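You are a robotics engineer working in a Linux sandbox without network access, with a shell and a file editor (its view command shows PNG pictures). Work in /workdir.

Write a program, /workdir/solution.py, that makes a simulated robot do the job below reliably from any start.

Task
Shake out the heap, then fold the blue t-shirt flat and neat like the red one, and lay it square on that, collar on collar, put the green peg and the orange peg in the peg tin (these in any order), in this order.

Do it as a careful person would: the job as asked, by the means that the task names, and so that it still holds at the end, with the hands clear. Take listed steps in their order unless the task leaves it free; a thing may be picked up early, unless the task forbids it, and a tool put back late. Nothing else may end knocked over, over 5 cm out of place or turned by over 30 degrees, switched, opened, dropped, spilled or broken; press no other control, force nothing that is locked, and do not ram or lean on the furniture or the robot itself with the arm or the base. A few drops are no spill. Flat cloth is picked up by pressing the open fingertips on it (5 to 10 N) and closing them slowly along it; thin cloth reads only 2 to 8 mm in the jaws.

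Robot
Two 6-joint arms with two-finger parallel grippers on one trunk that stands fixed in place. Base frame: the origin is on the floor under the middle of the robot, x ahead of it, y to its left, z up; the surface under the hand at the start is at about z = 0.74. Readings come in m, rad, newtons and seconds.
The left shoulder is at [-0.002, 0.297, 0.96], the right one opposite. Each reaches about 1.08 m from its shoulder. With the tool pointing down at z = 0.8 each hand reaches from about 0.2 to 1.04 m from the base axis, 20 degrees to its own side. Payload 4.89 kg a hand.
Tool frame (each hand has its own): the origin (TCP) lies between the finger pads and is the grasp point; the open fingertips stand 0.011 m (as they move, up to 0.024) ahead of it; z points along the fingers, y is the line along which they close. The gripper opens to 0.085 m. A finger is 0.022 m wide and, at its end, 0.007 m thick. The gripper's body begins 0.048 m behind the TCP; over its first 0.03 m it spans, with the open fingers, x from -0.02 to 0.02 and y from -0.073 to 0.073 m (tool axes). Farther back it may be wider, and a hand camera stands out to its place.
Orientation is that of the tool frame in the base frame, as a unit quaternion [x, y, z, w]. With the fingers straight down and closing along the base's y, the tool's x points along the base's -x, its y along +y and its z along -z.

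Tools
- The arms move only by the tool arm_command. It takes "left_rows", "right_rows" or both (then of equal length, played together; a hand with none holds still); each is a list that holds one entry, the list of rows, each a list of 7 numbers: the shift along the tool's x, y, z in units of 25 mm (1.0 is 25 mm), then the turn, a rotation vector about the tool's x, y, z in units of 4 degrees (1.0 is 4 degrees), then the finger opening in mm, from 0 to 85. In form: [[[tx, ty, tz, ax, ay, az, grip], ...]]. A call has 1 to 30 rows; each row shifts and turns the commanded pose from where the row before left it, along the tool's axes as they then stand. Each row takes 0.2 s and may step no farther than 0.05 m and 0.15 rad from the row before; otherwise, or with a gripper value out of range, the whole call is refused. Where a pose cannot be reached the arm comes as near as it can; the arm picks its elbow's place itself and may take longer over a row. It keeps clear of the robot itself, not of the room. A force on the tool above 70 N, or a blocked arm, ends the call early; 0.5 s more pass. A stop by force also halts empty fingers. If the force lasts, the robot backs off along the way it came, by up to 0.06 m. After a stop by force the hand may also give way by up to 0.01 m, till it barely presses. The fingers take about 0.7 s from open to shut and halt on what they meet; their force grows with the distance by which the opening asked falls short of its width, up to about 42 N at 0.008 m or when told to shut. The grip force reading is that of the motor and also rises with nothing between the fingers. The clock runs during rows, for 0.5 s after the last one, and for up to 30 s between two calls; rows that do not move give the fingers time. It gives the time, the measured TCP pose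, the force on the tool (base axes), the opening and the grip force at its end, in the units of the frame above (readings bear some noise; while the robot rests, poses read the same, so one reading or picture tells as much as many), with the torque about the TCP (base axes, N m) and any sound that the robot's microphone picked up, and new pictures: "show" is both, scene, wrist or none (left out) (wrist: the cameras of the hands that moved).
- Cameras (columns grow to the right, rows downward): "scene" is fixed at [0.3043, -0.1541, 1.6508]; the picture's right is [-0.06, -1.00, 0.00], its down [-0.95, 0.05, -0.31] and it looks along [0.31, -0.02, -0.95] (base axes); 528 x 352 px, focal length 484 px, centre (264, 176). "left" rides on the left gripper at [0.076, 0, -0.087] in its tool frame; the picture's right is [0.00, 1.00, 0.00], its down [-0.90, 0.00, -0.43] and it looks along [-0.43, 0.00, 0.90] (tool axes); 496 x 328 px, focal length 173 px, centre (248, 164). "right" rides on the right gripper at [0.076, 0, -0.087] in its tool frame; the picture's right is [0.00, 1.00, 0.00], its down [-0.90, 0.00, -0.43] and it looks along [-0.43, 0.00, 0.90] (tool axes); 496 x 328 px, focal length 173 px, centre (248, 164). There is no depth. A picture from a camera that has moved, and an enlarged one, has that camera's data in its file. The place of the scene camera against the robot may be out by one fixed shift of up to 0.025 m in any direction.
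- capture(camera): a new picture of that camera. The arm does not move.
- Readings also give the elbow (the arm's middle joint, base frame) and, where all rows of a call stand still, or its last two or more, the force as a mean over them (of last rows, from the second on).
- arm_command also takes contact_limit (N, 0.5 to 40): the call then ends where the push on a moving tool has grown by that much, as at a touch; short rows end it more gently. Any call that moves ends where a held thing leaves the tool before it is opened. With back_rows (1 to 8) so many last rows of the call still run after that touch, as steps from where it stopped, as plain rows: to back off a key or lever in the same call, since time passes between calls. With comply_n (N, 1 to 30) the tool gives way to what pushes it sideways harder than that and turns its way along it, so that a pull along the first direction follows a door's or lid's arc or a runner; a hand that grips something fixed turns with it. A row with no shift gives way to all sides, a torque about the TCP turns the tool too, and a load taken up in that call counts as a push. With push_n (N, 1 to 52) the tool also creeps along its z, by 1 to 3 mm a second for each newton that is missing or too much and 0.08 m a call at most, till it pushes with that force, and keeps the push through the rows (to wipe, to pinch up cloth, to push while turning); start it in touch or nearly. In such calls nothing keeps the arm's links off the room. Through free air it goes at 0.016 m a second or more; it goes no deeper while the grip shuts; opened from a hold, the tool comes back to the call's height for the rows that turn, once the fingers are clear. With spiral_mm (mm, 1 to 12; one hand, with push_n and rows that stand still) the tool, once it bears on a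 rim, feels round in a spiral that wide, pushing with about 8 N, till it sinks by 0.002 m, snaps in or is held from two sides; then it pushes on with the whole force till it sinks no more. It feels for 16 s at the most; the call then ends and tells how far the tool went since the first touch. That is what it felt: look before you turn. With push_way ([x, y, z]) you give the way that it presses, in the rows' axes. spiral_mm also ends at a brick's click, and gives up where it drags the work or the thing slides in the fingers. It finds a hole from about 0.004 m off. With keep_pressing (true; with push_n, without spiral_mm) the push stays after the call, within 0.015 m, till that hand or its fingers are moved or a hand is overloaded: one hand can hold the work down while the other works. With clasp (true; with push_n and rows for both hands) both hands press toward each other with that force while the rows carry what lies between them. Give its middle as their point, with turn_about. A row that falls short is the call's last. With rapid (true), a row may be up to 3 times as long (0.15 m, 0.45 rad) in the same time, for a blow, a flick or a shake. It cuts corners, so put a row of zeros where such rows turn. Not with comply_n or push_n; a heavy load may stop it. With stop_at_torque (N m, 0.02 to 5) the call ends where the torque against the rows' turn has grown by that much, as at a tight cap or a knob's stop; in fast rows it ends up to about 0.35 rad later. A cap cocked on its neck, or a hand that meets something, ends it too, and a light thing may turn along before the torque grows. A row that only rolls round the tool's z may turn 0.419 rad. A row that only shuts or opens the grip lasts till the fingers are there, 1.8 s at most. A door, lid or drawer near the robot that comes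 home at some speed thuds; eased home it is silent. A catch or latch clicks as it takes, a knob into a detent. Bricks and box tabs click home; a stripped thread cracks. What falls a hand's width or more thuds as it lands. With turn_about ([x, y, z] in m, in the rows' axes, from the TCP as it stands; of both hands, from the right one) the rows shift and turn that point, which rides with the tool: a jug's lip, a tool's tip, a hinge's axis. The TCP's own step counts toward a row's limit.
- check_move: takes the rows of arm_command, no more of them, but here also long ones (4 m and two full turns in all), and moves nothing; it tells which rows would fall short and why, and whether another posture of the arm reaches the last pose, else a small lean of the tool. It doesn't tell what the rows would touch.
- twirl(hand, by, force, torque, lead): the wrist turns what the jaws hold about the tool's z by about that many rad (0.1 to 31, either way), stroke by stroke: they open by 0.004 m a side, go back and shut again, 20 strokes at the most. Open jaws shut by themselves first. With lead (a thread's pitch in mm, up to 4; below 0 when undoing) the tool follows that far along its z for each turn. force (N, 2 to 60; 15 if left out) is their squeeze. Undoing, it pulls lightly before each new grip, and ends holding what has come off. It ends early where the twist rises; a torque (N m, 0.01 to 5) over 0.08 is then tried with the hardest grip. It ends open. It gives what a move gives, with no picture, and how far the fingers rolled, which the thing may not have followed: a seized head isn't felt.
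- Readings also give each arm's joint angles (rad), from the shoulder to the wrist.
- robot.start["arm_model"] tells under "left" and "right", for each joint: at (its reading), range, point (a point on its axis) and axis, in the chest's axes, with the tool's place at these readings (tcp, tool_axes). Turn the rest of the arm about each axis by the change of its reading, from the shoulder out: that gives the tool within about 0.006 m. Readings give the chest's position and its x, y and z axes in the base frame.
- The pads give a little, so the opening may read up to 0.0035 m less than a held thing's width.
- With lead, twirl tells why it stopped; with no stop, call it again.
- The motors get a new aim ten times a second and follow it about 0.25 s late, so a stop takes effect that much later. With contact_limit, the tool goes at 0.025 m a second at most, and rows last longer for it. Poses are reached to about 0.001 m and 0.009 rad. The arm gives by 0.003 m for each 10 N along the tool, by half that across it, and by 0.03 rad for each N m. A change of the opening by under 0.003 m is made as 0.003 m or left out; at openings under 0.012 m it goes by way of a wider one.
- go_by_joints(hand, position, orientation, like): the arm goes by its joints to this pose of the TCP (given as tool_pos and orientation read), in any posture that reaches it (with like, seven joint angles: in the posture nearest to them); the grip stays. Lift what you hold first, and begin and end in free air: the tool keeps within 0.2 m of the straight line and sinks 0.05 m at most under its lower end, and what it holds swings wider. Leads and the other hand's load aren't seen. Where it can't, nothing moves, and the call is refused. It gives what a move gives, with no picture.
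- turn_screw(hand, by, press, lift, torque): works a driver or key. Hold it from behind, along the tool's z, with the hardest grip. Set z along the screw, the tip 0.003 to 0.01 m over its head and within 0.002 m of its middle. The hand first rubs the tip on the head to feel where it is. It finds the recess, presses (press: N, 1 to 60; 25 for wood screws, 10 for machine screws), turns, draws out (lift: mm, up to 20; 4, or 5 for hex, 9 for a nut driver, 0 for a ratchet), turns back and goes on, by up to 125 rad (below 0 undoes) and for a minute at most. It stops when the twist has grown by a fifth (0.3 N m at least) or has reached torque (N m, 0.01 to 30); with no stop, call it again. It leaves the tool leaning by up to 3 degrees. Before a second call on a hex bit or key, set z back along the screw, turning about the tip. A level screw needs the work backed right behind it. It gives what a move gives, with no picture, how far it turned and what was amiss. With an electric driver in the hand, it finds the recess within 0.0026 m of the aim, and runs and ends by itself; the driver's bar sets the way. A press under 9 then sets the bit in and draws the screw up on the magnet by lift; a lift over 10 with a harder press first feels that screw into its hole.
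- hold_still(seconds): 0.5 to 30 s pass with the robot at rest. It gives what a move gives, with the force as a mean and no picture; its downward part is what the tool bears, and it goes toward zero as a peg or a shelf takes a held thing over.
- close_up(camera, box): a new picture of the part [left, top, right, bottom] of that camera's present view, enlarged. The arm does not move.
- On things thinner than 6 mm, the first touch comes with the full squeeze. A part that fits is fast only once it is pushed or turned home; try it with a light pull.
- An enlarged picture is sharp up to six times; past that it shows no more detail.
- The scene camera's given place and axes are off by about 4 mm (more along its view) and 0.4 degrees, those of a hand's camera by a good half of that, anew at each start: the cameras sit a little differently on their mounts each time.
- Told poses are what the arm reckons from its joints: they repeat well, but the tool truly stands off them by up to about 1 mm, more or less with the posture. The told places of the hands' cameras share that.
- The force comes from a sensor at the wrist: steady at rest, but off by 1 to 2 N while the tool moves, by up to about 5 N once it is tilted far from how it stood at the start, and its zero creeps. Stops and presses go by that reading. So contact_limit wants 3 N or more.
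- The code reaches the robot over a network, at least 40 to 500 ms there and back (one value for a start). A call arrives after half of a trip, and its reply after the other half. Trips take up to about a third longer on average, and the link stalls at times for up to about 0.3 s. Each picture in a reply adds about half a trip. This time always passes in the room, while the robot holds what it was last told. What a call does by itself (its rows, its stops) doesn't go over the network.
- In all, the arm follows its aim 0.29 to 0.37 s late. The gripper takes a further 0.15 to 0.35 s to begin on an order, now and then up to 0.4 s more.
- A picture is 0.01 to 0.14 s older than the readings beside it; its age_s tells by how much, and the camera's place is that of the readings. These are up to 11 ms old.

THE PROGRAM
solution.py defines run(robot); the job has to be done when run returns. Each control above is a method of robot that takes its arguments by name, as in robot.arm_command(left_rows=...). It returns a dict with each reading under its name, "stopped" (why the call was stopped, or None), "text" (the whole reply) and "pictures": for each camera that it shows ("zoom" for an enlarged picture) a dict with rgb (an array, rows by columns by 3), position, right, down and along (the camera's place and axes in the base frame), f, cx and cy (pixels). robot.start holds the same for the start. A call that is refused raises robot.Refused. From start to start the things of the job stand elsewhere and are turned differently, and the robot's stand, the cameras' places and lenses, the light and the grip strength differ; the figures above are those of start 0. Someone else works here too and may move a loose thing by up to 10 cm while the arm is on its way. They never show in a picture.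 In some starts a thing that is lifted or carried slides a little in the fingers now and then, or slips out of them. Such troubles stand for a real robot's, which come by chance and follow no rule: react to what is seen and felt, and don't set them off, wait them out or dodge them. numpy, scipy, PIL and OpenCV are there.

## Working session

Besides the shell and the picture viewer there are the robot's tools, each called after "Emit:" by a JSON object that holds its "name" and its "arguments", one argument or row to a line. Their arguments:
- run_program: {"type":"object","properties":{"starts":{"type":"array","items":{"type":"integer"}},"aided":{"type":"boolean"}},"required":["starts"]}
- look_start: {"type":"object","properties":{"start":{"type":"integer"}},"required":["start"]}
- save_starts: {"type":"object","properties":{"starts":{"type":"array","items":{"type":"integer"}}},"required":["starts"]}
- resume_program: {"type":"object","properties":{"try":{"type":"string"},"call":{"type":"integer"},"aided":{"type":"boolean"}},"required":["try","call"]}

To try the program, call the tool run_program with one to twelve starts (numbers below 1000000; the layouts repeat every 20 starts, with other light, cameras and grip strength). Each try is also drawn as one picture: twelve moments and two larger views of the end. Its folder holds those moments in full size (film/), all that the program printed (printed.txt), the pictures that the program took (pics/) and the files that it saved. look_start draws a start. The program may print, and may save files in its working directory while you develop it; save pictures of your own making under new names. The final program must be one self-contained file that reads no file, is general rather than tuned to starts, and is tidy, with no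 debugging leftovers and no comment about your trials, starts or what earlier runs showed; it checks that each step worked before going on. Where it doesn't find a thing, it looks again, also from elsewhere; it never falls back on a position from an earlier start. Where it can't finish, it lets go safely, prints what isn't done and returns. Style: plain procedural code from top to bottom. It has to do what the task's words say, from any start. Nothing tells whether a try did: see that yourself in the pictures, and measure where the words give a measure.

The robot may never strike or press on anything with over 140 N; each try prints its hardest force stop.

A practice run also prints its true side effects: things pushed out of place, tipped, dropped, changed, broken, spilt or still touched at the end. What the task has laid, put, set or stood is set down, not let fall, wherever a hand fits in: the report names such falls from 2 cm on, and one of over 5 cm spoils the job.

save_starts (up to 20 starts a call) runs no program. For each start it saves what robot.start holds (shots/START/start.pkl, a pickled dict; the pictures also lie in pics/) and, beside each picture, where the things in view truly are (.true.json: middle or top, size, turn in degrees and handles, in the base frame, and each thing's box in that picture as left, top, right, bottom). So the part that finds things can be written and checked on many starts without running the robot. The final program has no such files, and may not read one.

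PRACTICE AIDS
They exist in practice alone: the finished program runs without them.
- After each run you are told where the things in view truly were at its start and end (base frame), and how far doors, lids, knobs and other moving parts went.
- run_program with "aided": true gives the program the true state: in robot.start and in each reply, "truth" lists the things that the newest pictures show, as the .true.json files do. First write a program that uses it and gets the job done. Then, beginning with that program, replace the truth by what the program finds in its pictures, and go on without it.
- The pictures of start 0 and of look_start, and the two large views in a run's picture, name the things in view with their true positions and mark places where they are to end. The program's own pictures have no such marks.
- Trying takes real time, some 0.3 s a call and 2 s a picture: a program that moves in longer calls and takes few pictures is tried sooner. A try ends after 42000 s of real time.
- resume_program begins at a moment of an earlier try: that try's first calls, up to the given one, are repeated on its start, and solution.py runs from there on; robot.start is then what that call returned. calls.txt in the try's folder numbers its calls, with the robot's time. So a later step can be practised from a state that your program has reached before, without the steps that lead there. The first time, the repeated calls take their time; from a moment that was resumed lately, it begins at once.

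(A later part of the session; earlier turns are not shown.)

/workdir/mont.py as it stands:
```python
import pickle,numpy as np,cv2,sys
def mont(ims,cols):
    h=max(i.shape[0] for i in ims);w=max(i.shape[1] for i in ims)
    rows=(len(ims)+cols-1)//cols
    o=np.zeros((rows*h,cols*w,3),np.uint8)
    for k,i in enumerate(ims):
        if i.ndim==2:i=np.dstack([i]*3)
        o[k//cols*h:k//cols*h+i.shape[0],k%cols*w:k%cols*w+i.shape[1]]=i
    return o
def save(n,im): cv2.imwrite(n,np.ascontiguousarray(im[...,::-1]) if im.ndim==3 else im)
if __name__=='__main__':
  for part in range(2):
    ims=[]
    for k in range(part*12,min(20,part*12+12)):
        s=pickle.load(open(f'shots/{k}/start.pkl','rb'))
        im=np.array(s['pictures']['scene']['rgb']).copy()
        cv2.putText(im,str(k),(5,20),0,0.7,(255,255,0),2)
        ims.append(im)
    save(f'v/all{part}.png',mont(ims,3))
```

```bash
cd /workdir; ls; ls runs; ls runs/006_start150; cat lib0.py
```

```text
e.py
lib0.py
m3.py
mk.py
mock.py
mont.py
pics
runs
sheet.py
shots
solution.py
start0
util.py
v
watch.log
watch.sh
002_start0
003_start1
003_start10
003_start11
003_start3
006_start10
006_start110
006_start130
006_start150
006_start170
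006_start190
006_start210
006_start23
006_start30
006_start50
006_start70
006_start90
calls.txt
film.png
log.txt
printed.txt
solution.py
import time
import numpy as np, cv2
from scipy.spatial.transform import Rotation as Rot, Slerp
np.set_printoptions(precision=3,suppress=True,linewidth=200)
S={}
def init(robot):
    S['robot']=robot; S['r']=robot.start
    S['grip']={h:(85.0 if robot.start[h+'_opening']>0.075 else 0.0 if robot.start[h+'_opening']<0.02 else robot.start[h+'_opening']*1000) for h in('left','right')}
def pos(h): return np.array(S['r'][h+'_tool_pos'],float)
def rot(h): return Rot.from_quat(S['r'][h+'_orientation'])
def down(yaw=0,tilt=0,towards=0):
    """fingers down, closing along y turned by yaw; leaned by tilt so that the fingers point towards azimuth"""
    R=Rot.from_euler('z',yaw,degrees=True)*Rot.from_quat([0,1,0,0])
    a=np.radians(towards)
    return Rot.from_rotvec(np.radians(tilt)*np.array([np.sin(a),-np.cos(a),0]))*R
def note(r,tag=''):
    S['r']=r
    s=f"{tag} t={r['time_s']:.1f} "
    for h in('left','right'):
        s+=f"{h[0]}:{np.array(r[h+'_tool_pos'])} F{np.round(r[h+'_ft_force'],1)} o={r[h+'_opening']*1000:.1f} "
    print(s,r['stopped'] or '',f"[{time.time()%10000:.0f}]")
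    return r
def torows(h,poses):
    p,R=pos(h),rot(h);rows=[]
    for q,Q,g in poses:
        rows.append([*map(float,R.inv().apply(q-p)/0.025),*map(float,np.degrees((R.inv()*Q).as_rotvec())/4),float(g)])
        p,R=np.array(q,float),Q
    return rows
def play(paths,tag='',**kw):
    n=len(next(iter(paths.values())))
    for i in range(0,n,30):
        a={h+'_rows':[torows(h,P[i:i+30])] for h,P in paths.items()}
        k=dict(kw)
        if i+30<n:k.pop('show',None)
        r=note(S['robot'].arm_command(**a,**k),tag)
        for h,P in paths.items():S['grip'][h]=P[i:i+30][-1][2]
        if r['stopped']:break
    return r
def legs(goals,step=0.04,turn=0.13):
    """goals: {hand:[(p,R,grip)...]} waypoints"""
    cur={h:(pos(h),rot(h),S['grip'][h]) for h in goals};out={h:[] for h in goals}
    for j in range(len(next(iter(goals.values())))):
        nxt={}
        for h in goals:
            w=list(goals[h][j])+[None]*3
            nxt[h]=tuple(cur[h][i] if w[i] is None else (np.array(w[i],float) if i==0 else w[i]) for i in range(3))
        n=max(1,*[int(np.ceil(max(np.linalg.norm(nxt[h][0]-cur[h][0])/step,(cur[h][1].inv()*nxt[h][1]).magnitude()/turn))) for h in goals])
        for h in goals:
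            d=(cur[h][1].inv()*nxt[h][1]).as_rotvec()
            for i in range(1,n+1):
                out[h].append((cur[h][0]+(nxt[h][0]-cur[h][0])*i/n,cur[h][1]*Rot.from_rotvec(d*i/n),nxt[h][2]))
        cur=nxt
    return out
def go(h,p=None,R=None,g=None,step=0.04,**kw): return play(legs({h:[(p,R,g)]},step),**kw)
def via(h,ws,step=0.04,**kw): return play(legs({h:ws},step),**kw)
def both(L,Rr,step=0.04,**kw): return play(legs({'left':L,'right':Rr},step),**kw)
def truth(name='blue t-shirt',r=None):
    T=(r or S['r']).get('truth')
    if isinstance(T,dict):T=T['things']
    return next((o for o in T or [] if o['name']==name),None)
def snap(cam):
    r=S['robot'].capture(camera=cam)
    o=truth(r=r)
    if o:print('   ',cam,{k:v for k,v in o.items() if k not in('name','corners')})
    return r
TABLE=0.74
def tip(g):
    s=-0.094+g/2/57.15
    return 0.024-0.05715*(0.9956-np.sqrt(1-s*s))
def pinch(hs,opening=40,n=7,rows=6,**kw):
    """hands stand just above the cloth; press and close"""
    P={h:[(pos(h),rot(h),g) for g in [opening]*3+list(np.linspace(opening,0,rows+1)[1:])+[0]] for h in hs}
    return play(P,'pinch',push_n=n,**kw)
def shake(hs,d,times=3,**kw):
    d=np.array(d,float)
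    P={h:[(pos(h)+d*k,rot(h),0) for k in [1,1,0,0]*times] for h in hs}
    return play(P,'shake',rapid=True,**kw)
def shake2(hs,d,times=3,**kw):
    d=np.array(d,float)
    P={h:[(pos(h)+d*k,rot(h),0) for k in [1,0]*times] for h in hs}
    return play(P,'shake2',rapid=True,**kw)
def tr():
    o=truth()
    if o:print('      ',{k:v for k,v in o.items() if k not in('name','corners','box')})
def which(table):
    return table[tuple(np.round(S['robot'].start['left_tool_pos'][:2],2))]
def side(yaw=0,tilt=90):
    """left hand pointing to the right with its camera on top"""
    return down(90,tilt,-90+yaw) if yaw==0 else Rot.from_euler('z',yaw,degrees=True)*down(90,tilt,-90)
import builtins
def print(*a):
    if ismock():
        if S['robot'].verbose>1:builtins.print(*a)
    else:
        with open('log.txt','a') as f:builtins.print(*a,file=f)
def ismock(): return type(S['robot']).__name__=='Mock'
def which(table):
    return table[tuple(np.round(S['robot'].start['left_tool_pos'],3))]
def rz(a): return Rot.from_euler('z',a,degrees=True)
def wig(h,gs,p=None):
    p=pos(h) if p is None else p
    return [(p+rot(h).apply([0.0004*(i%2==0),0,0]),rot(h),g) for i,g in enumerate(gs)]
def grab(T,g=36,style=None,z0=TABLE,show='none',high=0.07):
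    """T: {hand:(xy,R)}"""
    style=style or S['style']
    for attempt in range(2):
        Z={h:z0+tip(g)*abs(R.apply([0,0,1])[2])+0.011*abs(R.apply([1,0,0])[2])+(0.006 if style!='c' else 0.0015) for h,(p,R) in T.items()}
        A={h:np.array([p[0],p[1],Z[h]])-np.r_[R.apply([0,0,tip(g)])[:2],0] for h,(p,R) in T.items()}
        play(legs({h:[(A[h]+[0,0,high],R,g),(A[h]+[0,0,0.008],),(A[h],)] for h,(p,R) in T.items()},0.045),'approach',show=show)
        hs=list(T)
        if style=='o':pinch(hs,g)
        if style=='a':play({h:[(pos(h),rot(h),x) for x in(g,g,g,0,0)] for h in hs},'pinch a',push_n=7)
        if style=='b':play({h:wig(h,[g]*3+list(np.linspace(g,0,5)[1:])+[0]*4) for h in hs},'pinch b',push_n=7)
        if style=='c':play({h:wig(h,list(np.linspace(g,0,5)[1:])+[0]*4,A[h]) for h in hs},'pinch c')
        if all(0.0012<S['r'][h+'_opening']<0.02 for h in hs):return
        print('MISSED');style='o'
def release(A,g=30,**kw):
    """A: {hand: retreat vector}"""
    P={}
    for h,d in A.items():
        P[h]=wig(h,[g]*5)+[(pos(h)+np.array(d)*k,rot(h),g) for k in(0.2,0.55,1)]
    return play(P,'release',**kw)
def corners(expect=None):
    if ismock():return [np.array(e,float) for e in expect]
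    o=truth();oc=np.array(o['own_corners'])[:,:2];print('     own',oc.ravel(),'neck',o['neck'],o['lies_open'],o['top_z'])
    return [*oc,np.array(o['neck'][:2])]
def look(m,zoom=True):
    both([((m[0]-0.0,m[1]+0.5,1.05),down(0),None)],[((m[0]+0.02,m[1],1.08),down(0,10,180),85)],step=0.048,show='scene')
    r=S['robot'].close_up(camera='right',box=[98,0,398,200]);S['r']['truth']=r['truth']
def arc(T,height=0.7,lean=25,n=10,zend=0.012,**kw):
    """T: {hand: xy target of the fingertips}"""
    P={}
    for h,q in T.items():
        R=rot(h);t0=pos(h)+R.apply([0,0,0.02]);d=np.r_[q-t0[:2],0];D=np.linalg.norm(d);ax=np.cross([0,0,1],d/D);P[h]=[]
        for i in range(1,n+1):
            a=np.pi*i/n;s=(1-np.cos(a))/2
            t=t0+d*s+[0,0,height*D/2*np.sin(a)+zend*s];Q=Rot.from_rotvec(ax*np.radians(lean[h] if isinstance(lean,dict) else lean)*i/n)*R
            P[h].append((t-Q.apply([0,0,0.02]),Q,0))
    return play(P,'arc',**kw)
```

```bash
cd /workdir; cat e.py; cat mock.py; cat util.py
```

```text
V=VARIANTS
def frame(C):
    hem=(C[0]+C[1])/2;u=hem-C[4];L=np.linalg.norm(u);u/=L;v=np.array([-u[1],u[0]]);return C[4],u,v,L
def run(robot):
    init(robot)
    name,S['style'],half,meth=which(V);print(name,S['style'],half,meth)
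    o=truth();c=np.array(o['centre']);oc=np.array(o['own_corners']);red=np.array(truth('folded red t-shirt')['centre'])
    sg=np.sign(oc[2][1]-c[1]);m=np.array([c[0]+0.005*sg+0.003,c[1]+0.006*sg]);x,y=m
    p1=c+sg*np.array([-0.052,0.072,0]);p2=c+sg*np.array([0.035,-0.076,0])
    pl,pr=(p1,p2) if sg>0 else (p2,p1)
    Rl,Rr=(down(35),down(-90,15,90)) if sg>0 else (down(90,15,-90),down(35))
    grab({'left':(pl,Rl),'right':(pr,Rr)},40,'o' if S['style']=='c' else S['style'],high=0.12)
    Tl,Tr=down(90,30,-90),down(-90,30,90)
    if sg<0:Tr=down(90,20,90)
    both([((x,y+0.15,1.0),),((x+0.05,y+0.2,1.13),Tl)],[((x,y-0.15,1.0),),((x+0.05,y-0.2,1.13),Tr)],step=0.048,tag='lift')
    shake2(['left','right'],[0,0,-0.08],2)
    both([((x+0.2,y+0.205,1.02),),((x-0.02,y+0.205,0.80),down(90,15,-90)),((x-0.12,y+0.205,0.785),)],[((x+0.2,y-0.205,1.02),),((x-0.02,y-0.205,0.80),),((x-0.12,y-0.205,0.785),)],step=0.048,tag='lay1')
    release({'left':(0,0.02,0.08),'right':(0,-0.02,0.08)});look(m)
    C=corners([(x+0.12,y+0.15),(x+0.12,y-0.15),(x-0.12,y+0.2),(x-0.12,y-0.2),(x-0.02,y)])
    hl,hr=sorted(C[:2],key=lambda p:-p[1]);sl,sr=sorted(C[2:4],key=lambda p:-p[1])
    if name[0]=='B':
        if name=='B1':ps=sl+[0.0,-0.02]
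        else:ps=np.array([sl[0]+0.01,hl[1]-0.01])
        ph=hl+[-0.02,-0.015];D=np.linalg.norm(ps-ph)+(0.03 if name=='B1' else 0)
        grab({'left':(ph,down(0,15,180)),'right':(ps,down(0,10,0))})
        q=(ps+ph)/2
        both([((q[0]+0.09,q[1]+0.03,0.9),down(30,15,-150)),((x,y+D/2+0.03,1.17),down(90,20,-90))],[((q[0]-0.09,q[1]-0.1,0.9),down(30,10,30)),((x,y-D/2+0.03,1.17),down(90,10,90))],step=0.048,tag='lift')
        shake2(['left','right'],[0,0,-0.08],2,show='both');tr()
        yl,yr=pos('left')[1],pos('right')[1]
        both([((x+0.22,yl,1.12),),((x-0.08,yl,0.82),),((x-0.17,yl,0.785),)],[((x+0.22,yr,1.12),),((x-0.08,yr,0.82),),((x-0.17,yr,0.785),)],step=0.048,tag='lay2')
        release({'left':(0,0.02,0.08),'right':(0,-0.02,0.08)});look(m);tr()
        return
    e=(hl-hr)/np.linalg.norm(hl-hr);w=np.array([e[1],-e[0]]);a=np.degrees(np.arctan2(w[1],w[0]))
    grab({'left':(hl-0.02*e-0.015*w,rz(a)*down(90,15,-90)),'right':(hr+0.02*e-0.015*w,rz(a)*down(90,10,90))})
    D=0.13;yc=y+0.045
    both([((x+0.05,yc+D,0.95),),((x-0.15,yc+D,1.24),down(90,30,-90))],[((x+0.05,yc-D,0.95),),((x-0.15,yc-D,1.24),down(90,10,90))],step=0.048,tag='lift')
    if S['style']!='a':shake2(['left','right'],[0,0,-0.08],3)
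    snap('scene');tr()
    both([((x-0.24,yc+D,1.16),),((x+0.10,yc+D,0.82),down(90,15,-90)),((x+0.19,yc+D,0.775),)],[((x-0.24,yc-D,1.16),),((x+0.10,yc-D,0.82),),((x+0.19,yc-D,0.775),)],step=0.048,tag='lay2')
    release({'left':(0.02,0,0.08),'right':(0.02,0,0.08)});look(m)
    E=[(x+0.2,yc+0.15),(x+0.2,yc-0.15),(x-0.12,yc+0.22),(x-0.12,yc-0.22),(x-0.2,yc)]
    C=corners(E);N,u,v,L=frame(C);a=np.degrees(np.arctan2(u[1],u[0]))
    mir=lambda p,s:p+2*(s*half-(p-N)@v)*v
    pick=lambda C,s:(max(C[:2],key=lambda p:s*(p@v)),max(C[2:4],key=lambda p:s*(p@v)))
    for s in(1,-1):
        H,Sl=pick(C,s);ph=H-0.025*u-0.012*s*v;ps=Sl+0.035*u-0.03*s*v
        h='right'
        me=meth[s<0]
        if me=='s':
            grab({h:(ps,rz(a)*down(0))});arc({h:mir(ps,s)});release({h:(0,-0.03*s,0.07)});look(m)
            H=pick(corners(E),s)[0];grab({h:(H-0.025*u-0.012*s*v,rz(a)*down(0))});arc({h:mir(ph,s)},n=7);release({h:(0,-0.03*s,0.07)})
        elif me in'mh':
            pm=ph-(0.09 if me=='m' else 0.02)*u;grab({h:(pm,rz(a)*down(0))});arc({h:mir(pm,s)},n=7);release({h:(0,-0.03*s,0.07)});look(m)
            Sl=pick(corners(E),s)[1];grab({h:(Sl+0.035*u-0.03*s*v,rz(a)*down(0))});arc({h:mir(ps,s)});release({h:(0,-0.03*s,0.07)})
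        else:
            hh,hs=('left','right') if s>0 else ('right','left')
            grab({hh:(ph,rz(a)*down(0,10,0)),hs:(ps,rz(a)*down(0,0,0))},show='wrist')
            arc({hh:mir(ph,s),hs:mir(ps,s)},lean={'left':0,'right':20} if s>0 else {'left':0,'right':20},show='wrist');release({hh:(0.02,-0.03*s,0.07),hs:(0,-0.03*s,0.07)})
            if s<0:go('left',pos('left')+[0,0.3,0.05],step=0.048)
        look(m)
    C=corners(E);N,u,v,L=frame(C);a=np.degrees(np.arctan2(u[1],u[0]))
    d=half-0.022
    def pair(P):return {'left':(P+d*v,rz(a)*down(-90,12,-90)),'right':(P-d*v,rz(a)*down(90,12,90))}
    def carry(ws,**kw):
        return both([((X,Y+d,Z),down(-90,12,-90)) for X,Y,Z in ws],[((X,Y-d,Z),down(90,12,90)) for X,Y,Z in ws],**kw)
    xf,xc,yr,zt=red[0]-0.1145,red[0]+0.1145,red[1],0.782+0.022
    if name in('A1','A3'):
        grab(pair(N+0.025*u),show='wrist')
        carry([(N[0]+0.15,N[1],0.98),(N[0]+0.3,N[1],zt+L+0.02)],show='both');tr()
        carry([(xf+L-0.22,yr,zt+L+0.01)],show='both');tr()
        carry([(xf+L-0.23,yr,zt+L-0.03),(xf+0.01,yr,zt+0.2),(xf+0.11,yr,zt+0.13),(xc-0.04,yr,zt+0.04),(xc-0.025,yr,zt+0.02)],step=0.03,show='both')
        release({'left':(0.02,0,0.07),'right':(0.02,0,0.07)})
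    else:
        if name in('A2','A4'):
            P=N+(L-0.02)*u;Q=N+0.03*u;grab(pair(P),show='wrist');arc({'left':Q+d*v,'right':Q-d*v},n=16,lean=0,zend=0.015)
            release({'left':(-0.02,0,0.07),'right':(-0.02,0,0.07)});look(m);tr()
            grab(pair(N+0.035*u),44,z0=TABLE+0.006,show='wrist');start=N
        else:
            P=N+0.025*u;Q=N+(L-0.015)*u;grab(pair(P),show='wrist');arc({'left':Q+d*v,'right':Q-d*v},n=16,lean=0,zend=0.015)
            release({'left':(0.02,0,0.07),'right':(0.02,0,0.07)});look(m);tr()
            grab(pair(N+(L/2+0.03)*u),44,z0=TABLE+0.008,show='wrist');start=N+L/2*u
        carry([(start[0]+0.1,start[1],0.9),(start[0]+0.15,start[1],zt+0.23)],show='both');tr()
        if name in('A2','A4'):
            carry([(xf+0.01,yr,zt+0.22),(xf+0.015,yr,zt+0.18),(xc-0.06,yr,zt+0.04),(xc-0.04,yr,zt+0.015)],step=0.035,show='both')
        else:
            carry([(xc,yr,zt+0.23),(xc-0.01,yr,zt+0.18),(xf+0.06,yr,zt+0.04),(xf+0.035,yr,zt+0.015)],step=0.035,show='both')
        release({'left':(0,0.02,0.07),'right':(0,-0.02,0.07)})
    both([((red[0]+0.1,red[1]+0.3,1.05),down(0))],[((red[0]+0.04,red[1],0.97),down(0,10,180),85)],step=0.048,show='both');tr()
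    go('right',(red[0],red[1]-0.25,0.86),down(-90,50,90),show='wrist')
"""kinematic stand-in for the robot: checks rows, reach, joint limits, rough clearances"""
import numpy as np,pickle,json,copy
from scipy.spatial.transform import Rotation as Rot
class Arm:
    def __init__(s,m):
        k=[0,1,3,4,5,6];s.k=k
        s.q0=np.array(m['at'])[k];s.P=np.array(m['point'])[k]+[0,0,0.96];s.A=np.array(m['axis'])[k];s.A/=np.linalg.norm(s.A,axis=1)[:,None]
        s.rng=np.array(m['range'])[k];s.tcp=np.array(m['tcp'])+[0,0,0.96];s.R0=Rot.from_matrix(np.array(m['tool_axes']).T).as_matrix();s.q=s.q0.copy()
    def fk(s,q):
        R=np.eye(3);t=np.zeros(3);Ps=[];As=[]
        for i in range(6):
            Ps.append(R@s.P[i]+t);As.append(R@s.A[i])
            a=s.A[i];th=q[i]-s.q0[i];K=np.array([[0,-a[2],a[1]],[a[2],0,-a[0]],[-a[1],a[0],0]])
            Q=np.eye(3)+np.sin(th)*K+(1-np.cos(th))*K@K
            t=t+R@(s.P[i]-Q@s.P[i]);R=R@Q
        return R@s.tcp+t,R@s.R0,np.array(Ps),np.array(As)
    def ik(s,p,R,q=None,it=40):
        q=(s.q if q is None else q).copy();R=R.as_matrix()
        for _ in range(it):
            t,Q,Ps,As=s.fk(q)
            e=np.r_[p-t,0.3*Rot.from_matrix(R@Q.T).as_rotvec()]
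            if np.linalg.norm(e)<1e-5:break
            J=np.r_[np.cross(As,t-Ps).T,0.3*As.T]
            d=J.T@np.linalg.solve(J@J.T+2e-4*np.eye(6),e);d*=min(1,0.3/max(1e-9,abs(d).max()))
            q=np.clip(q+d,s.rng[:,0],s.rng[:,1])
        return q,np.linalg.norm(e)
def segdist(a,b,c,d):
    t=np.linspace(0,1,12)[:,None];A=a+(b-a)*t;B=c+(d-c)*t
    return np.linalg.norm(A[:,None]-B[None],axis=2).min()
class Mock:
    class Refused(Exception):pass
    def __init__(s,k=0,start=None,verbose=True):
        s.start=start or pickle.load(open(f'/workdir/shots/{k}/start.pkl','rb'))
        s.truth=json.load(open(f'/workdir/shots/{k}/pics/000_scene.true.json'))['things']
        s.start['truth']=s.truth
        s.arm={h:Arm(s.start['arm_model'][h]) for h in('left','right')}
        s.pose={h:(np.array(s.start[h+'_tool_pos']),Rot.from_quat(s.start[h+'_orientation'])) for h in s.arm}
        s.g={h:85. for h in s.arm};s.t=0;s.n=0;s.warn=[];s.verbose=verbose
    def w(s,m):
        if (s.n,m[:14]) not in [(a,b[:14]) for a,b in s.warn]:
            s.warn.append((s.n,m))
            if s.verbose and len(s.warn)<=6:print('   !!! call',s.n,m)
    def reply(s,cams=()):
        r={'stopped':None,'text':'','time_s':s.t,'truth':s.truth,'pictures':{c:s.picture(c) for c in cams}}
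        for h in s.arm:
            r[h+'_tool_pos']=list(s.pose[h][0]);r[h+'_orientation']=list(s.pose[h][1].as_quat());r[h+'_ft_force']=[0,0,0];r[h+'_mean force']=[0,0,0];r[h+'_opening']=max(s.g[h],4)/1000;r[h+'_gripper_force']=40
            r[h+'_joint angles']=list(np.insert(s.arm[h].q,2,0));r[h+'_moment']=[0,0,0]
        return r
    def picture(s,c): return s.start['pictures'][c]
    def links(s,h):
        t,Q,P,A=s.arm[h].fk(s.arm[h].q)
        fl=t-0.142*Q[:,2]
        return [(P[1],P[2],0.06),(P[2],P[3],0.05),(P[3],P[4],0.055),(P[4],P[5],0.055),(P[5],t-0.06*Q[:,2],0.045),(t-0.06*Q[:,2],t+0.01*Q[:,2],0.02),(t+Q@[0.076,0,-0.087],t+Q@[0.076,0,-0.11],0.022),(t+Q@[0,-0.045,-0.06],t+Q@[0,0.045,-0.06],0.022)]
    def check(s):
        L,R=s.links('left'),s.links('right')
        d=min(segdist(a,b,c,e)-r1-r2 for a,b,r1 in L[1:] for c,e,r2 in R[1:])
        if d<0.015:s.w(f'arms near each other {d:.3f}')
        tin=np.array(next(o for o in s.truth if o['name']=='peg tin' and 'centre' in o)['centre']);o=np.round((tin[:2]-[0.655,0.035])/0.05)*0.05
        for h,K in(('left',L),('right',R)):
            for j,(a,b,r) in enumerate(K):
                for p in a+(b-a)*np.linspace(0,1,8)[:,None]:
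                    x,y=p[:2]-o;z=p[2]-r
                    if j!=5 and x>0.3 and z<0.742:s.w(f'{h} link{j} table {z:.3f}')
                    if y+r>0.14 and x>0.3 and z<0.845:s.w(f'{h} link{j} side table {p}')
                    if -0.66-r<y<-0.22+r and z<1.01 and x+r>0.84+max(0,p[2]-0.74)*0.6:s.w(f'{h} link{j} leaflet {p}')
                    if y-r<-0.77 and x>0.5-r and z<0.88:s.w(f'{h} link{j} tray {p}')
                    if x+r>0.72 and -0.19-r<y<0.12+r and z<0.8 and j not in(4,5):s.w(f'{h} link{j} basket {p}')
    def arm_command(s,left_rows=None,right_rows=None,show='none',rapid=False,**kw):
        s.n+=1
        rows={h:r[0] for h,r in(('left',left_rows),('right',right_rows)) if r is not None}
        json.dumps([rows,kw])
        n={len(r) for r in rows.values()};assert len(n)==1;n=n.pop();assert 1<=n<=30,n
        f=3 if rapid else 1
        for i in range(n):
            for h,R in rows.items():
                r=np.array(R[i]);t=r[:3]*0.025;a=np.radians(r[3:6]*4)
                assert np.linalg.norm(t)<=0.05*f+1e-9,(h,i,t)
                assert np.linalg.norm(a)<=0.15*f+1e-9 or (np.linalg.norm(a[:2])<1e-9 and np.linalg.norm(t)<1e-9 and abs(a[2])<=0.419),(h,i,a)
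                assert 0<=r[6]<=85
                p,Q=s.pose[h];p=p+Q.apply(t);Q=Q*Rot.from_rotvec(a);s.pose[h]=(p,Q);s.g[h]=r[6]
                q,e=s.arm[h].ik(p,Q)
                if e>0.02:q=s.arm[h].q
                if e>0.001:s.w(f'{h} short of pose {p.round(3)} by {e:.3f} q={q.round(2)}')
                elif abs(q-s.arm[h].q).max()>0.45*f:s.w(f'{h} fast joint {(q-s.arm[h].q).round(2)} q={q.round(2)}')
                elif abs(np.sin(q[4]))<0.2:s.w(f'{h} wrist singular q={q.round(2)}')
                s.arm[h].q=q
            if i%2==0 or i==n-1:s.check()
        s.t+=0.2*n+0.8
        return s.reply({'both':['scene',*rows],'scene':['scene'],'wrist':list(rows)}.get(show,[]))
    def capture(s,camera): s.n+=1;s.t+=0.3;return s.reply([camera])
    def close_up(s,camera,box):
        s.n+=1;s.t+=0.3;r=s.reply([camera]);r['pictures']={'zoom':r['pictures'][camera]};return r
    def hold_still(s,seconds): s.n+=1;s.t+=seconds+0.3;return s.reply()
if __name__=='__main__':
    import sys,importlib
    for k in map(int,sys.argv[1:]):
        print('=====',k);import solution;importlib.reload(solution);m=Mock(k);solution.run(m);print('time',m.t,'calls',m.n)
import numpy as np,cv2,pickle,json
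from mont import mont,save
def project(pic,P):
    d=np.asarray(P,float)-pic['position']
    z=d@pic['along']
    return np.stack([pic['cx']+pic['f']*(d@pic['right'])/z,pic['cy']+pic['f']*(d@pic['down'])/z],-1)
def topview(pic,z=0.74,x0=0.1,x1=1.1,y0=-1.0,y1=0.4,res=0.002,grid=True):
    xs=np.arange(x1,x0,-res);ys=np.arange(y1,y0,-res)
    X,Y=np.meshgrid(xs,ys,indexing='ij')
    uv=project(pic,np.stack([X,Y,np.full_like(X,z)],-1)).astype(np.float32)-0.5
    im=cv2.remap(np.ascontiguousarray(pic['rgb']),uv[...,0],uv[...,1],cv2.INTER_CUBIC)
    if grid:
        for x in np.arange(np.ceil(x0*10)/10,x1,0.1):
            r=int(round((x1-x)/res));cv2.line(im,(0,r),(12,r),(255,255,0),1);cv2.putText(im,f'{x:.1f}',(14,r+4),0,0.35,(255,255,0),1)
            for y in np.arange(np.ceil(y0*10)/10,y1,0.1):
                c=int(round((y1-y)/res));cv2.circle(im,(c,r),1,(255,255,0),-1)
        for y in np.arange(np.ceil(y0*10)/10,y1,0.1):
            c=int(round((y1-y)/res));cv2.putText(im,f'{y:.1f}',(c-12,10),0,0.35,(255,255,0),1)
    return im
def loadpic(png):
    p=json.load(open(png[:-4]+'.json'))
    for k in('position','right','down','along'):p[k]=np.array(p[k])
    p['rgb']=np.ascontiguousarray(cv2.imread(png)[...,::-1])
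    return p
```

View /workdir/runs/006_start150/film.png

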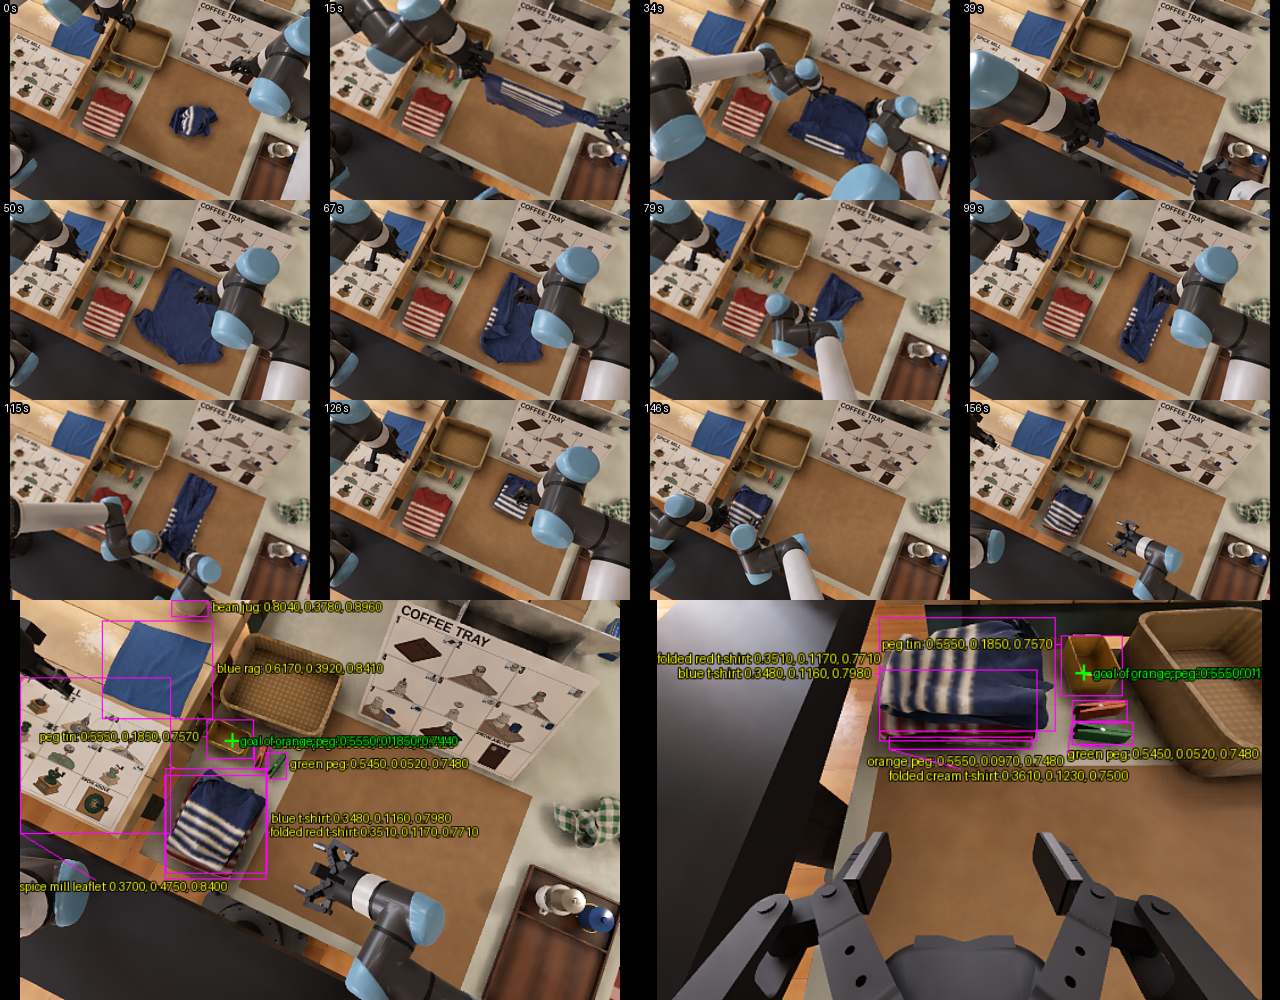

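```bash
cd /workdir; cut -c1-260 runs/006_start150/log.txt; cat runs/006_start150/printed.txt | head; cat watch.sh; ls pics v | head -50
```

```text
A5 c 0.08 2s
approach t=4.2 l:[ 0.448 -0.188  0.771] F[-0.2 -0.8  0.7] o=40.3 r:[ 0.534 -0.341  0.769] F[ 1.  -0.1  1.9] o=39.9   [4041]
pinch t=10.2 l:[ 0.448 -0.19   0.769] F[ 0.  -0.4  8.4] o=6.7 r:[ 0.535 -0.341  0.768] F[-1.5  0.9  6.1] o=3.6   [4438]
lift t=13.8 l:[ 0.53  -0.075  1.127] F[ 0.4 -3.1  0.3] o=6.7 r:[ 0.532 -0.473  1.129] F[-1.   0.3  0.1] o=3.6   [4609]
shake2 t=15.3 l:[ 0.53  -0.075  1.127] F[ 0.5 -2.9 -0.2] o=6.7 r:[ 0.532 -0.474  1.128] F[-0.3  0.7 -0.8] o=3.6   [4671]
lay1 t=18.9 l:[ 0.36  -0.069  0.784] F[ 0.3 -4.7  0. ] o=6.7 r:[ 0.36  -0.48   0.784] F[-0.5  1.6  0.6] o=3.6   [4824]
release t=21.9 l:[ 0.361 -0.048  0.864] F[ 0.7 -0.6  0.1] o=29.6 r:[ 0.361 -0.501  0.866] F[-0.2 -0.1  0.4] o=29.6   [4929]
 t=25.3 l:[0.481 0.224 1.05 ] F[-0.6 -0.3 -0.2] o=29.6 r:[ 0.502 -0.275  1.079] F[-0.2 -0.8 -0.7] o=85.3   [4947]
     own [ 0.592 -0.136  0.607 -0.413  0.384 -0.498  0.34  -0.11 ] neck [0.452, -0.279, 0.746] 0.62 0.778
approach t=29.5 l:[ 0.578 -0.15   0.766] F[-0.1 -0.2  5.9] o=35.9 r:[ 0.592 -0.397  0.767] F[-0.8 -0.9  4.2] o=36.3   [4987]
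pinch c t=33.5 l:[ 0.577 -0.151  0.768] F[-0.4 -2.1  6.1] o=3.6 r:[ 0.591 -0.398  0.768] F[-2.6  0.5  8.2] o=3.2   [5161]
lift t=37.0 l:[ 0.332 -0.101  1.237] F[ 0.8 -2.   0. ] o=3.6 r:[ 0.333 -0.362  1.239] F[-0.6 -0.6  0. ] o=3.2   [5272]
shake2 t=39.0 l:[ 0.333 -0.101  1.238] F[ 0.6 -1.8  0.3] o=3.6 r:[ 0.333 -0.362  1.239] F[-0.7 -0.6 -0.1] o=3.2   [5330]
    scene {'centre': [0.329, -0.24, 1.019], 'top_z': 1.24, 'own_corners': [[0.333, -0.096, 1.222], [0.337, -0.377, 1.218], [0.353, -0.421, 0.892], [0.293, -0.088, 0.896]], 'lies_open': 0.12, 'neck': [0.331, -0.244, 0.826]}
       {'centre': [0.331, -0.24, 1.019], 'top_z': 1.24, 'own_corners': [[0.333, -0.096, 1.222], [0.337, -0.377, 1.218], [0.357, -0.425, 0.893], [0.299, -0.093, 0.894]], 'lies_open': 0.12, 'neck': [0.337, -0.244, 0.827]}
lay2 t=43.4 l:[ 0.671 -0.099  0.775] F[-0.2 -2.4  0. ] o=3.6 r:[ 0.669 -0.362  0.775] F[-1.8  0.   1.1] o=3.2   [5483]
release t=46.4 l:[ 0.69  -0.099  0.855] F[-0.4 -0.9 -0.4] o=29.6 r:[ 0.69  -0.362  0.854] F[-0.7 -0.5 -0.2] o=30.0   [5575]
 t=49.8 l:[0.479 0.225 1.049] F[-0.4 -0.8 -0.2] o=29.6 r:[ 0.5   -0.275  1.079] F[-0.1 -1.4 -0.6] o=85.3   [5586]
     own [ 0.695 -0.083  0.693 -0.37   0.387 -0.456  0.379 -0.024] neck [0.285, -0.241, 0.746] 0.92 0.77
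approach t=53.5 l:[ 0.668 -0.095  0.766] F[-0.3 -0.1  3.2] o=36.7 r:[ 0.414 -0.053  0.766] F[-1.3 -0.2  4.3] o=35.9   [5620]
pinch c t=57.6 l:[ 0.666 -0.096  0.767] F[-0.6 -1.1  4.2] o=3.6 r:[ 0.416 -0.053  0.767] F[ 0.  -0.6  2.6] o=3.6   [5783]
arc t=60.4 l:[ 0.671 -0.198  0.778] F[-0.6  0.2  0.4] o=3.6 r:[ 0.423 -0.267  0.775] F[-1.1 -1.3  0.8] o=3.6   [5878]
release t=63.5 l:[ 0.691 -0.228  0.847] F[-0.4  0.   0.2] o=30.4 r:[ 0.423 -0.297  0.845] F[-0.3 -0.9  0. ] o=29.6   [5996]
 t=66.8 l:[0.48  0.225 1.05 ] F[ 0.3 -0.3 -0.7] o=30.4 r:[ 0.501 -0.275  1.08 ] F[ 0.3 -0.6 -0.8] o=84.8   [6008]
approach t=69.9 l:[0.48  0.225 1.05 ] F[-0.6 -0.7 -0.5] o=30.4 r:[ 0.42  -0.425  0.765] F[-1.6  0.5  4.6] o=36.3   [6041]
pinch c t=73.5 l:[0.48  0.225 1.05 ] F[ 0.4 -0.4 -0.6] o=30.4 r:[ 0.42  -0.424  0.767] F[0.5 0.2 2.2] o=4.0   [6189]
arc t=76.2 l:[0.48  0.225 1.05 ] F[ 0.2 -0.1 -0.3] o=30.4 r:[ 0.414 -0.2    0.773] F[0.4 0.7 2.1] o=4.0   [6309]
release t=79.2 l:[0.48  0.225 1.05 ] F[-0.2 -0.3 -0.3] o=30.4 r:[ 0.413 -0.17   0.843] F[ 0.   1.2 -0.6] o=30.0   [6436]
 t=81.2 l:[0.481 0.225 1.05 ] F[-0.1 -0.1 -0.3] o=30.4 r:[ 0.502 -0.276  1.08 ] F[ 0.1 -0.5 -1.1] o=85.3   [6456]
     own [ 0.691 -0.19   0.639 -0.363  0.399 -0.214  0.425 -0.238] neck [0.287, -0.235, 0.742] 0.43 0.787
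approach t=84.3 l:[0.481 0.225 1.05 ] F[-0.5 -0.1 -0.4] o=30.4 r:[ 0.614 -0.351  0.768] F[-0.7  0.5  8.7] o=37.2   [6494]
pinch c t=92.1 l:[0.481 0.225 1.05 ] F[-0.6 -0.1 -0.2] o=30.4 r:[ 0.614 -0.351  0.766] F[ 1.6  1.5 11.5] o=1.7   [6782]
arc t=94.2 l:[0.481 0.226 1.05 ] F[-0.3 -0.1 -0.6] o=30.4 r:[ 0.667 -0.249  0.77 ] F[ 0.4 -0.2  0.5] o=1.3   [6837]
release t=97.0 l:[0.481 0.225 1.05 ] F[-0.3 -0.3 -0.3] o=30.4 r:[ 0.667 -0.219  0.841] F[ 0.8  0.1 -0.8] o=30.4   [6911]
 t=99.2 l:[0.481 0.225 1.05 ] F[ 0.   0.  -1.3] o=30.4 r:[ 0.502 -0.275  1.08 ] F[-0.3 -1.  -0.8] o=84.8   [6923]
     own [ 0.693 -0.184  0.682 -0.277  0.401 -0.214  0.425 -0.238] neck [0.287, -0.235, 0.742] 0.42 0.787
approach t=103.3 l:[ 0.311 -0.173  0.776] F[-0.5 -1.   0.2] o=36.3 r:[ 0.312 -0.296  0.802] F[-0.2 -0.2  0.2] o=36.3   [6945]
pinch c t=105.0 l:[ 0.312 -0.172  0.768] F[ 0.7 -1.   6.7] o=27.5 r:[ 0.312 -0.296  0.802] F[ 0.2 -0.1 -0.1] o=27.5   [6992]
MISSED
approach t=106.8 l:[ 0.311 -0.172  0.776] F[-0.3 -0.9 -0.2] o=35.7 r:[ 0.313 -0.297  0.803] F[-0.9  0.   0.9] o=36.3   [7034]
pinch t=115.3 l:[ 0.312 -0.174  0.769] F[ 2.  -1.   6.5] o=7.1 r:[ 0.319 -0.291  0.769] F[-1.3 -1.6  4.9] o=0.0   [7289]
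MISSED
arc t=119.3 l:[ 0.671 -0.167  0.78 ] F[-0.2 -0.9  2.5] o=3.6 r:[ 0.666 -0.291  0.778] F[-0.8 -0.4  0.3] o=0.0   [7391]
release t=122.2 l:[ 0.691 -0.167  0.849] F[-0.3 -0.7 -0.8] o=30.4 r:[ 0.686 -0.291  0.848] F[ 0.  -1.1  0.1] o=30.0   [7484]
 t=125.6 l:[0.478 0.223 1.051] F[ 0.  -0.3 -0.9] o=30.4 r:[ 0.501 -0.276  1.081] F[ 0.5 -1.3 -0.2] o=85.3   [7495]
       {'centre': [0.591, -0.228, 0.759], 'top_z': 0.806, 'own_corners': [[0.693, -0.197, 0.757], [0.698, -0.277, 0.765], [0.594, -0.219, 0.752], [0.567, -0.232, 0.767]], 'lies_open': 0.22, 'neck': [0.646, -0.181, 0.776]}
approach t=129.9 l:[ 0.515 -0.169  0.771] F[-1.1 -0.8  2.2] o=44.3 r:[ 0.519 -0.295  0.773] F[-0.8 -0.2  1.2] o=44.1   [7528]
pinch c t=138.1 l:[ 0.517 -0.17   0.774] F[ 0.2 -1.6  5.6] o=6.3 r:[ 0.518 -0.295  0.775] F[ 0.8 -0.5  4.9] o=8.0   [7899]
 t=140.4 l:[ 0.637 -0.175  1.031] F[ 0.  -1.1 -1.2] o=6.3 r:[ 0.638 -0.29   1.032] F[-0.7 -0.4 -0.5] o=7.6   [7985]
       {'centre': [0.647, -0.234, 0.931], 'top_z': 1.03, 'own_corners': [[0.651, -0.211, 0.809], [0.664, -0.264, 0.819], [0.627, -0.219, 0.918], [0.652, -0.232, 0.964]], 'lies_open': 0.09, 'neck': [0.696, -0.239, 0.851]}
 t=146.1 l:[0.274 0.175 0.818] F[ 1.2 -0.2  1.7] o=6.3 r:[0.273 0.059 0.819] F[ 1.7 -1.2  3.5] o=8.0   [8143]
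release t=149.1 l:[0.274 0.195 0.887] F[-0.2 -1.1 -0.7] o=30.4 r:[0.273 0.038 0.888] F[-0.4  0.3  0.1] o=30.0   [8218]
 t=152.5 l:[0.451 0.417 1.05 ] F[-1.  -0.8 -1.3] o=30.4 r:[0.391 0.118 0.97 ] F[-0.8 -0.9 -0.8] o=85.3   [8225]
       {'centre': [0.348, 0.116, 0.798], 'top_z': 0.831, 'own_corners': [[0.45, 0.137, 0.8], [0.456, 0.069, 0.793], [0.358, 0.128, 0.793], [0.323, 0.12, 0.807]], 'lies_open': 0.22, 'neck': [0.447, 0.114, 0.82]}
 t=156.3 l:[0.452 0.417 1.05 ] F[-0.6 -0.2 -1. ] o=30.4 r:[ 0.351 -0.133  0.861] F[-1.8 -2.3  0.9] o=85.3   [8233]
while true; do date +%T; ps -eo pid,pcpu,rss,etime,args --sort=-pcpu | head -6 | cut -c1-150; sleep 120; done
pics:

v:
a.png
all0.png
all1.png
```

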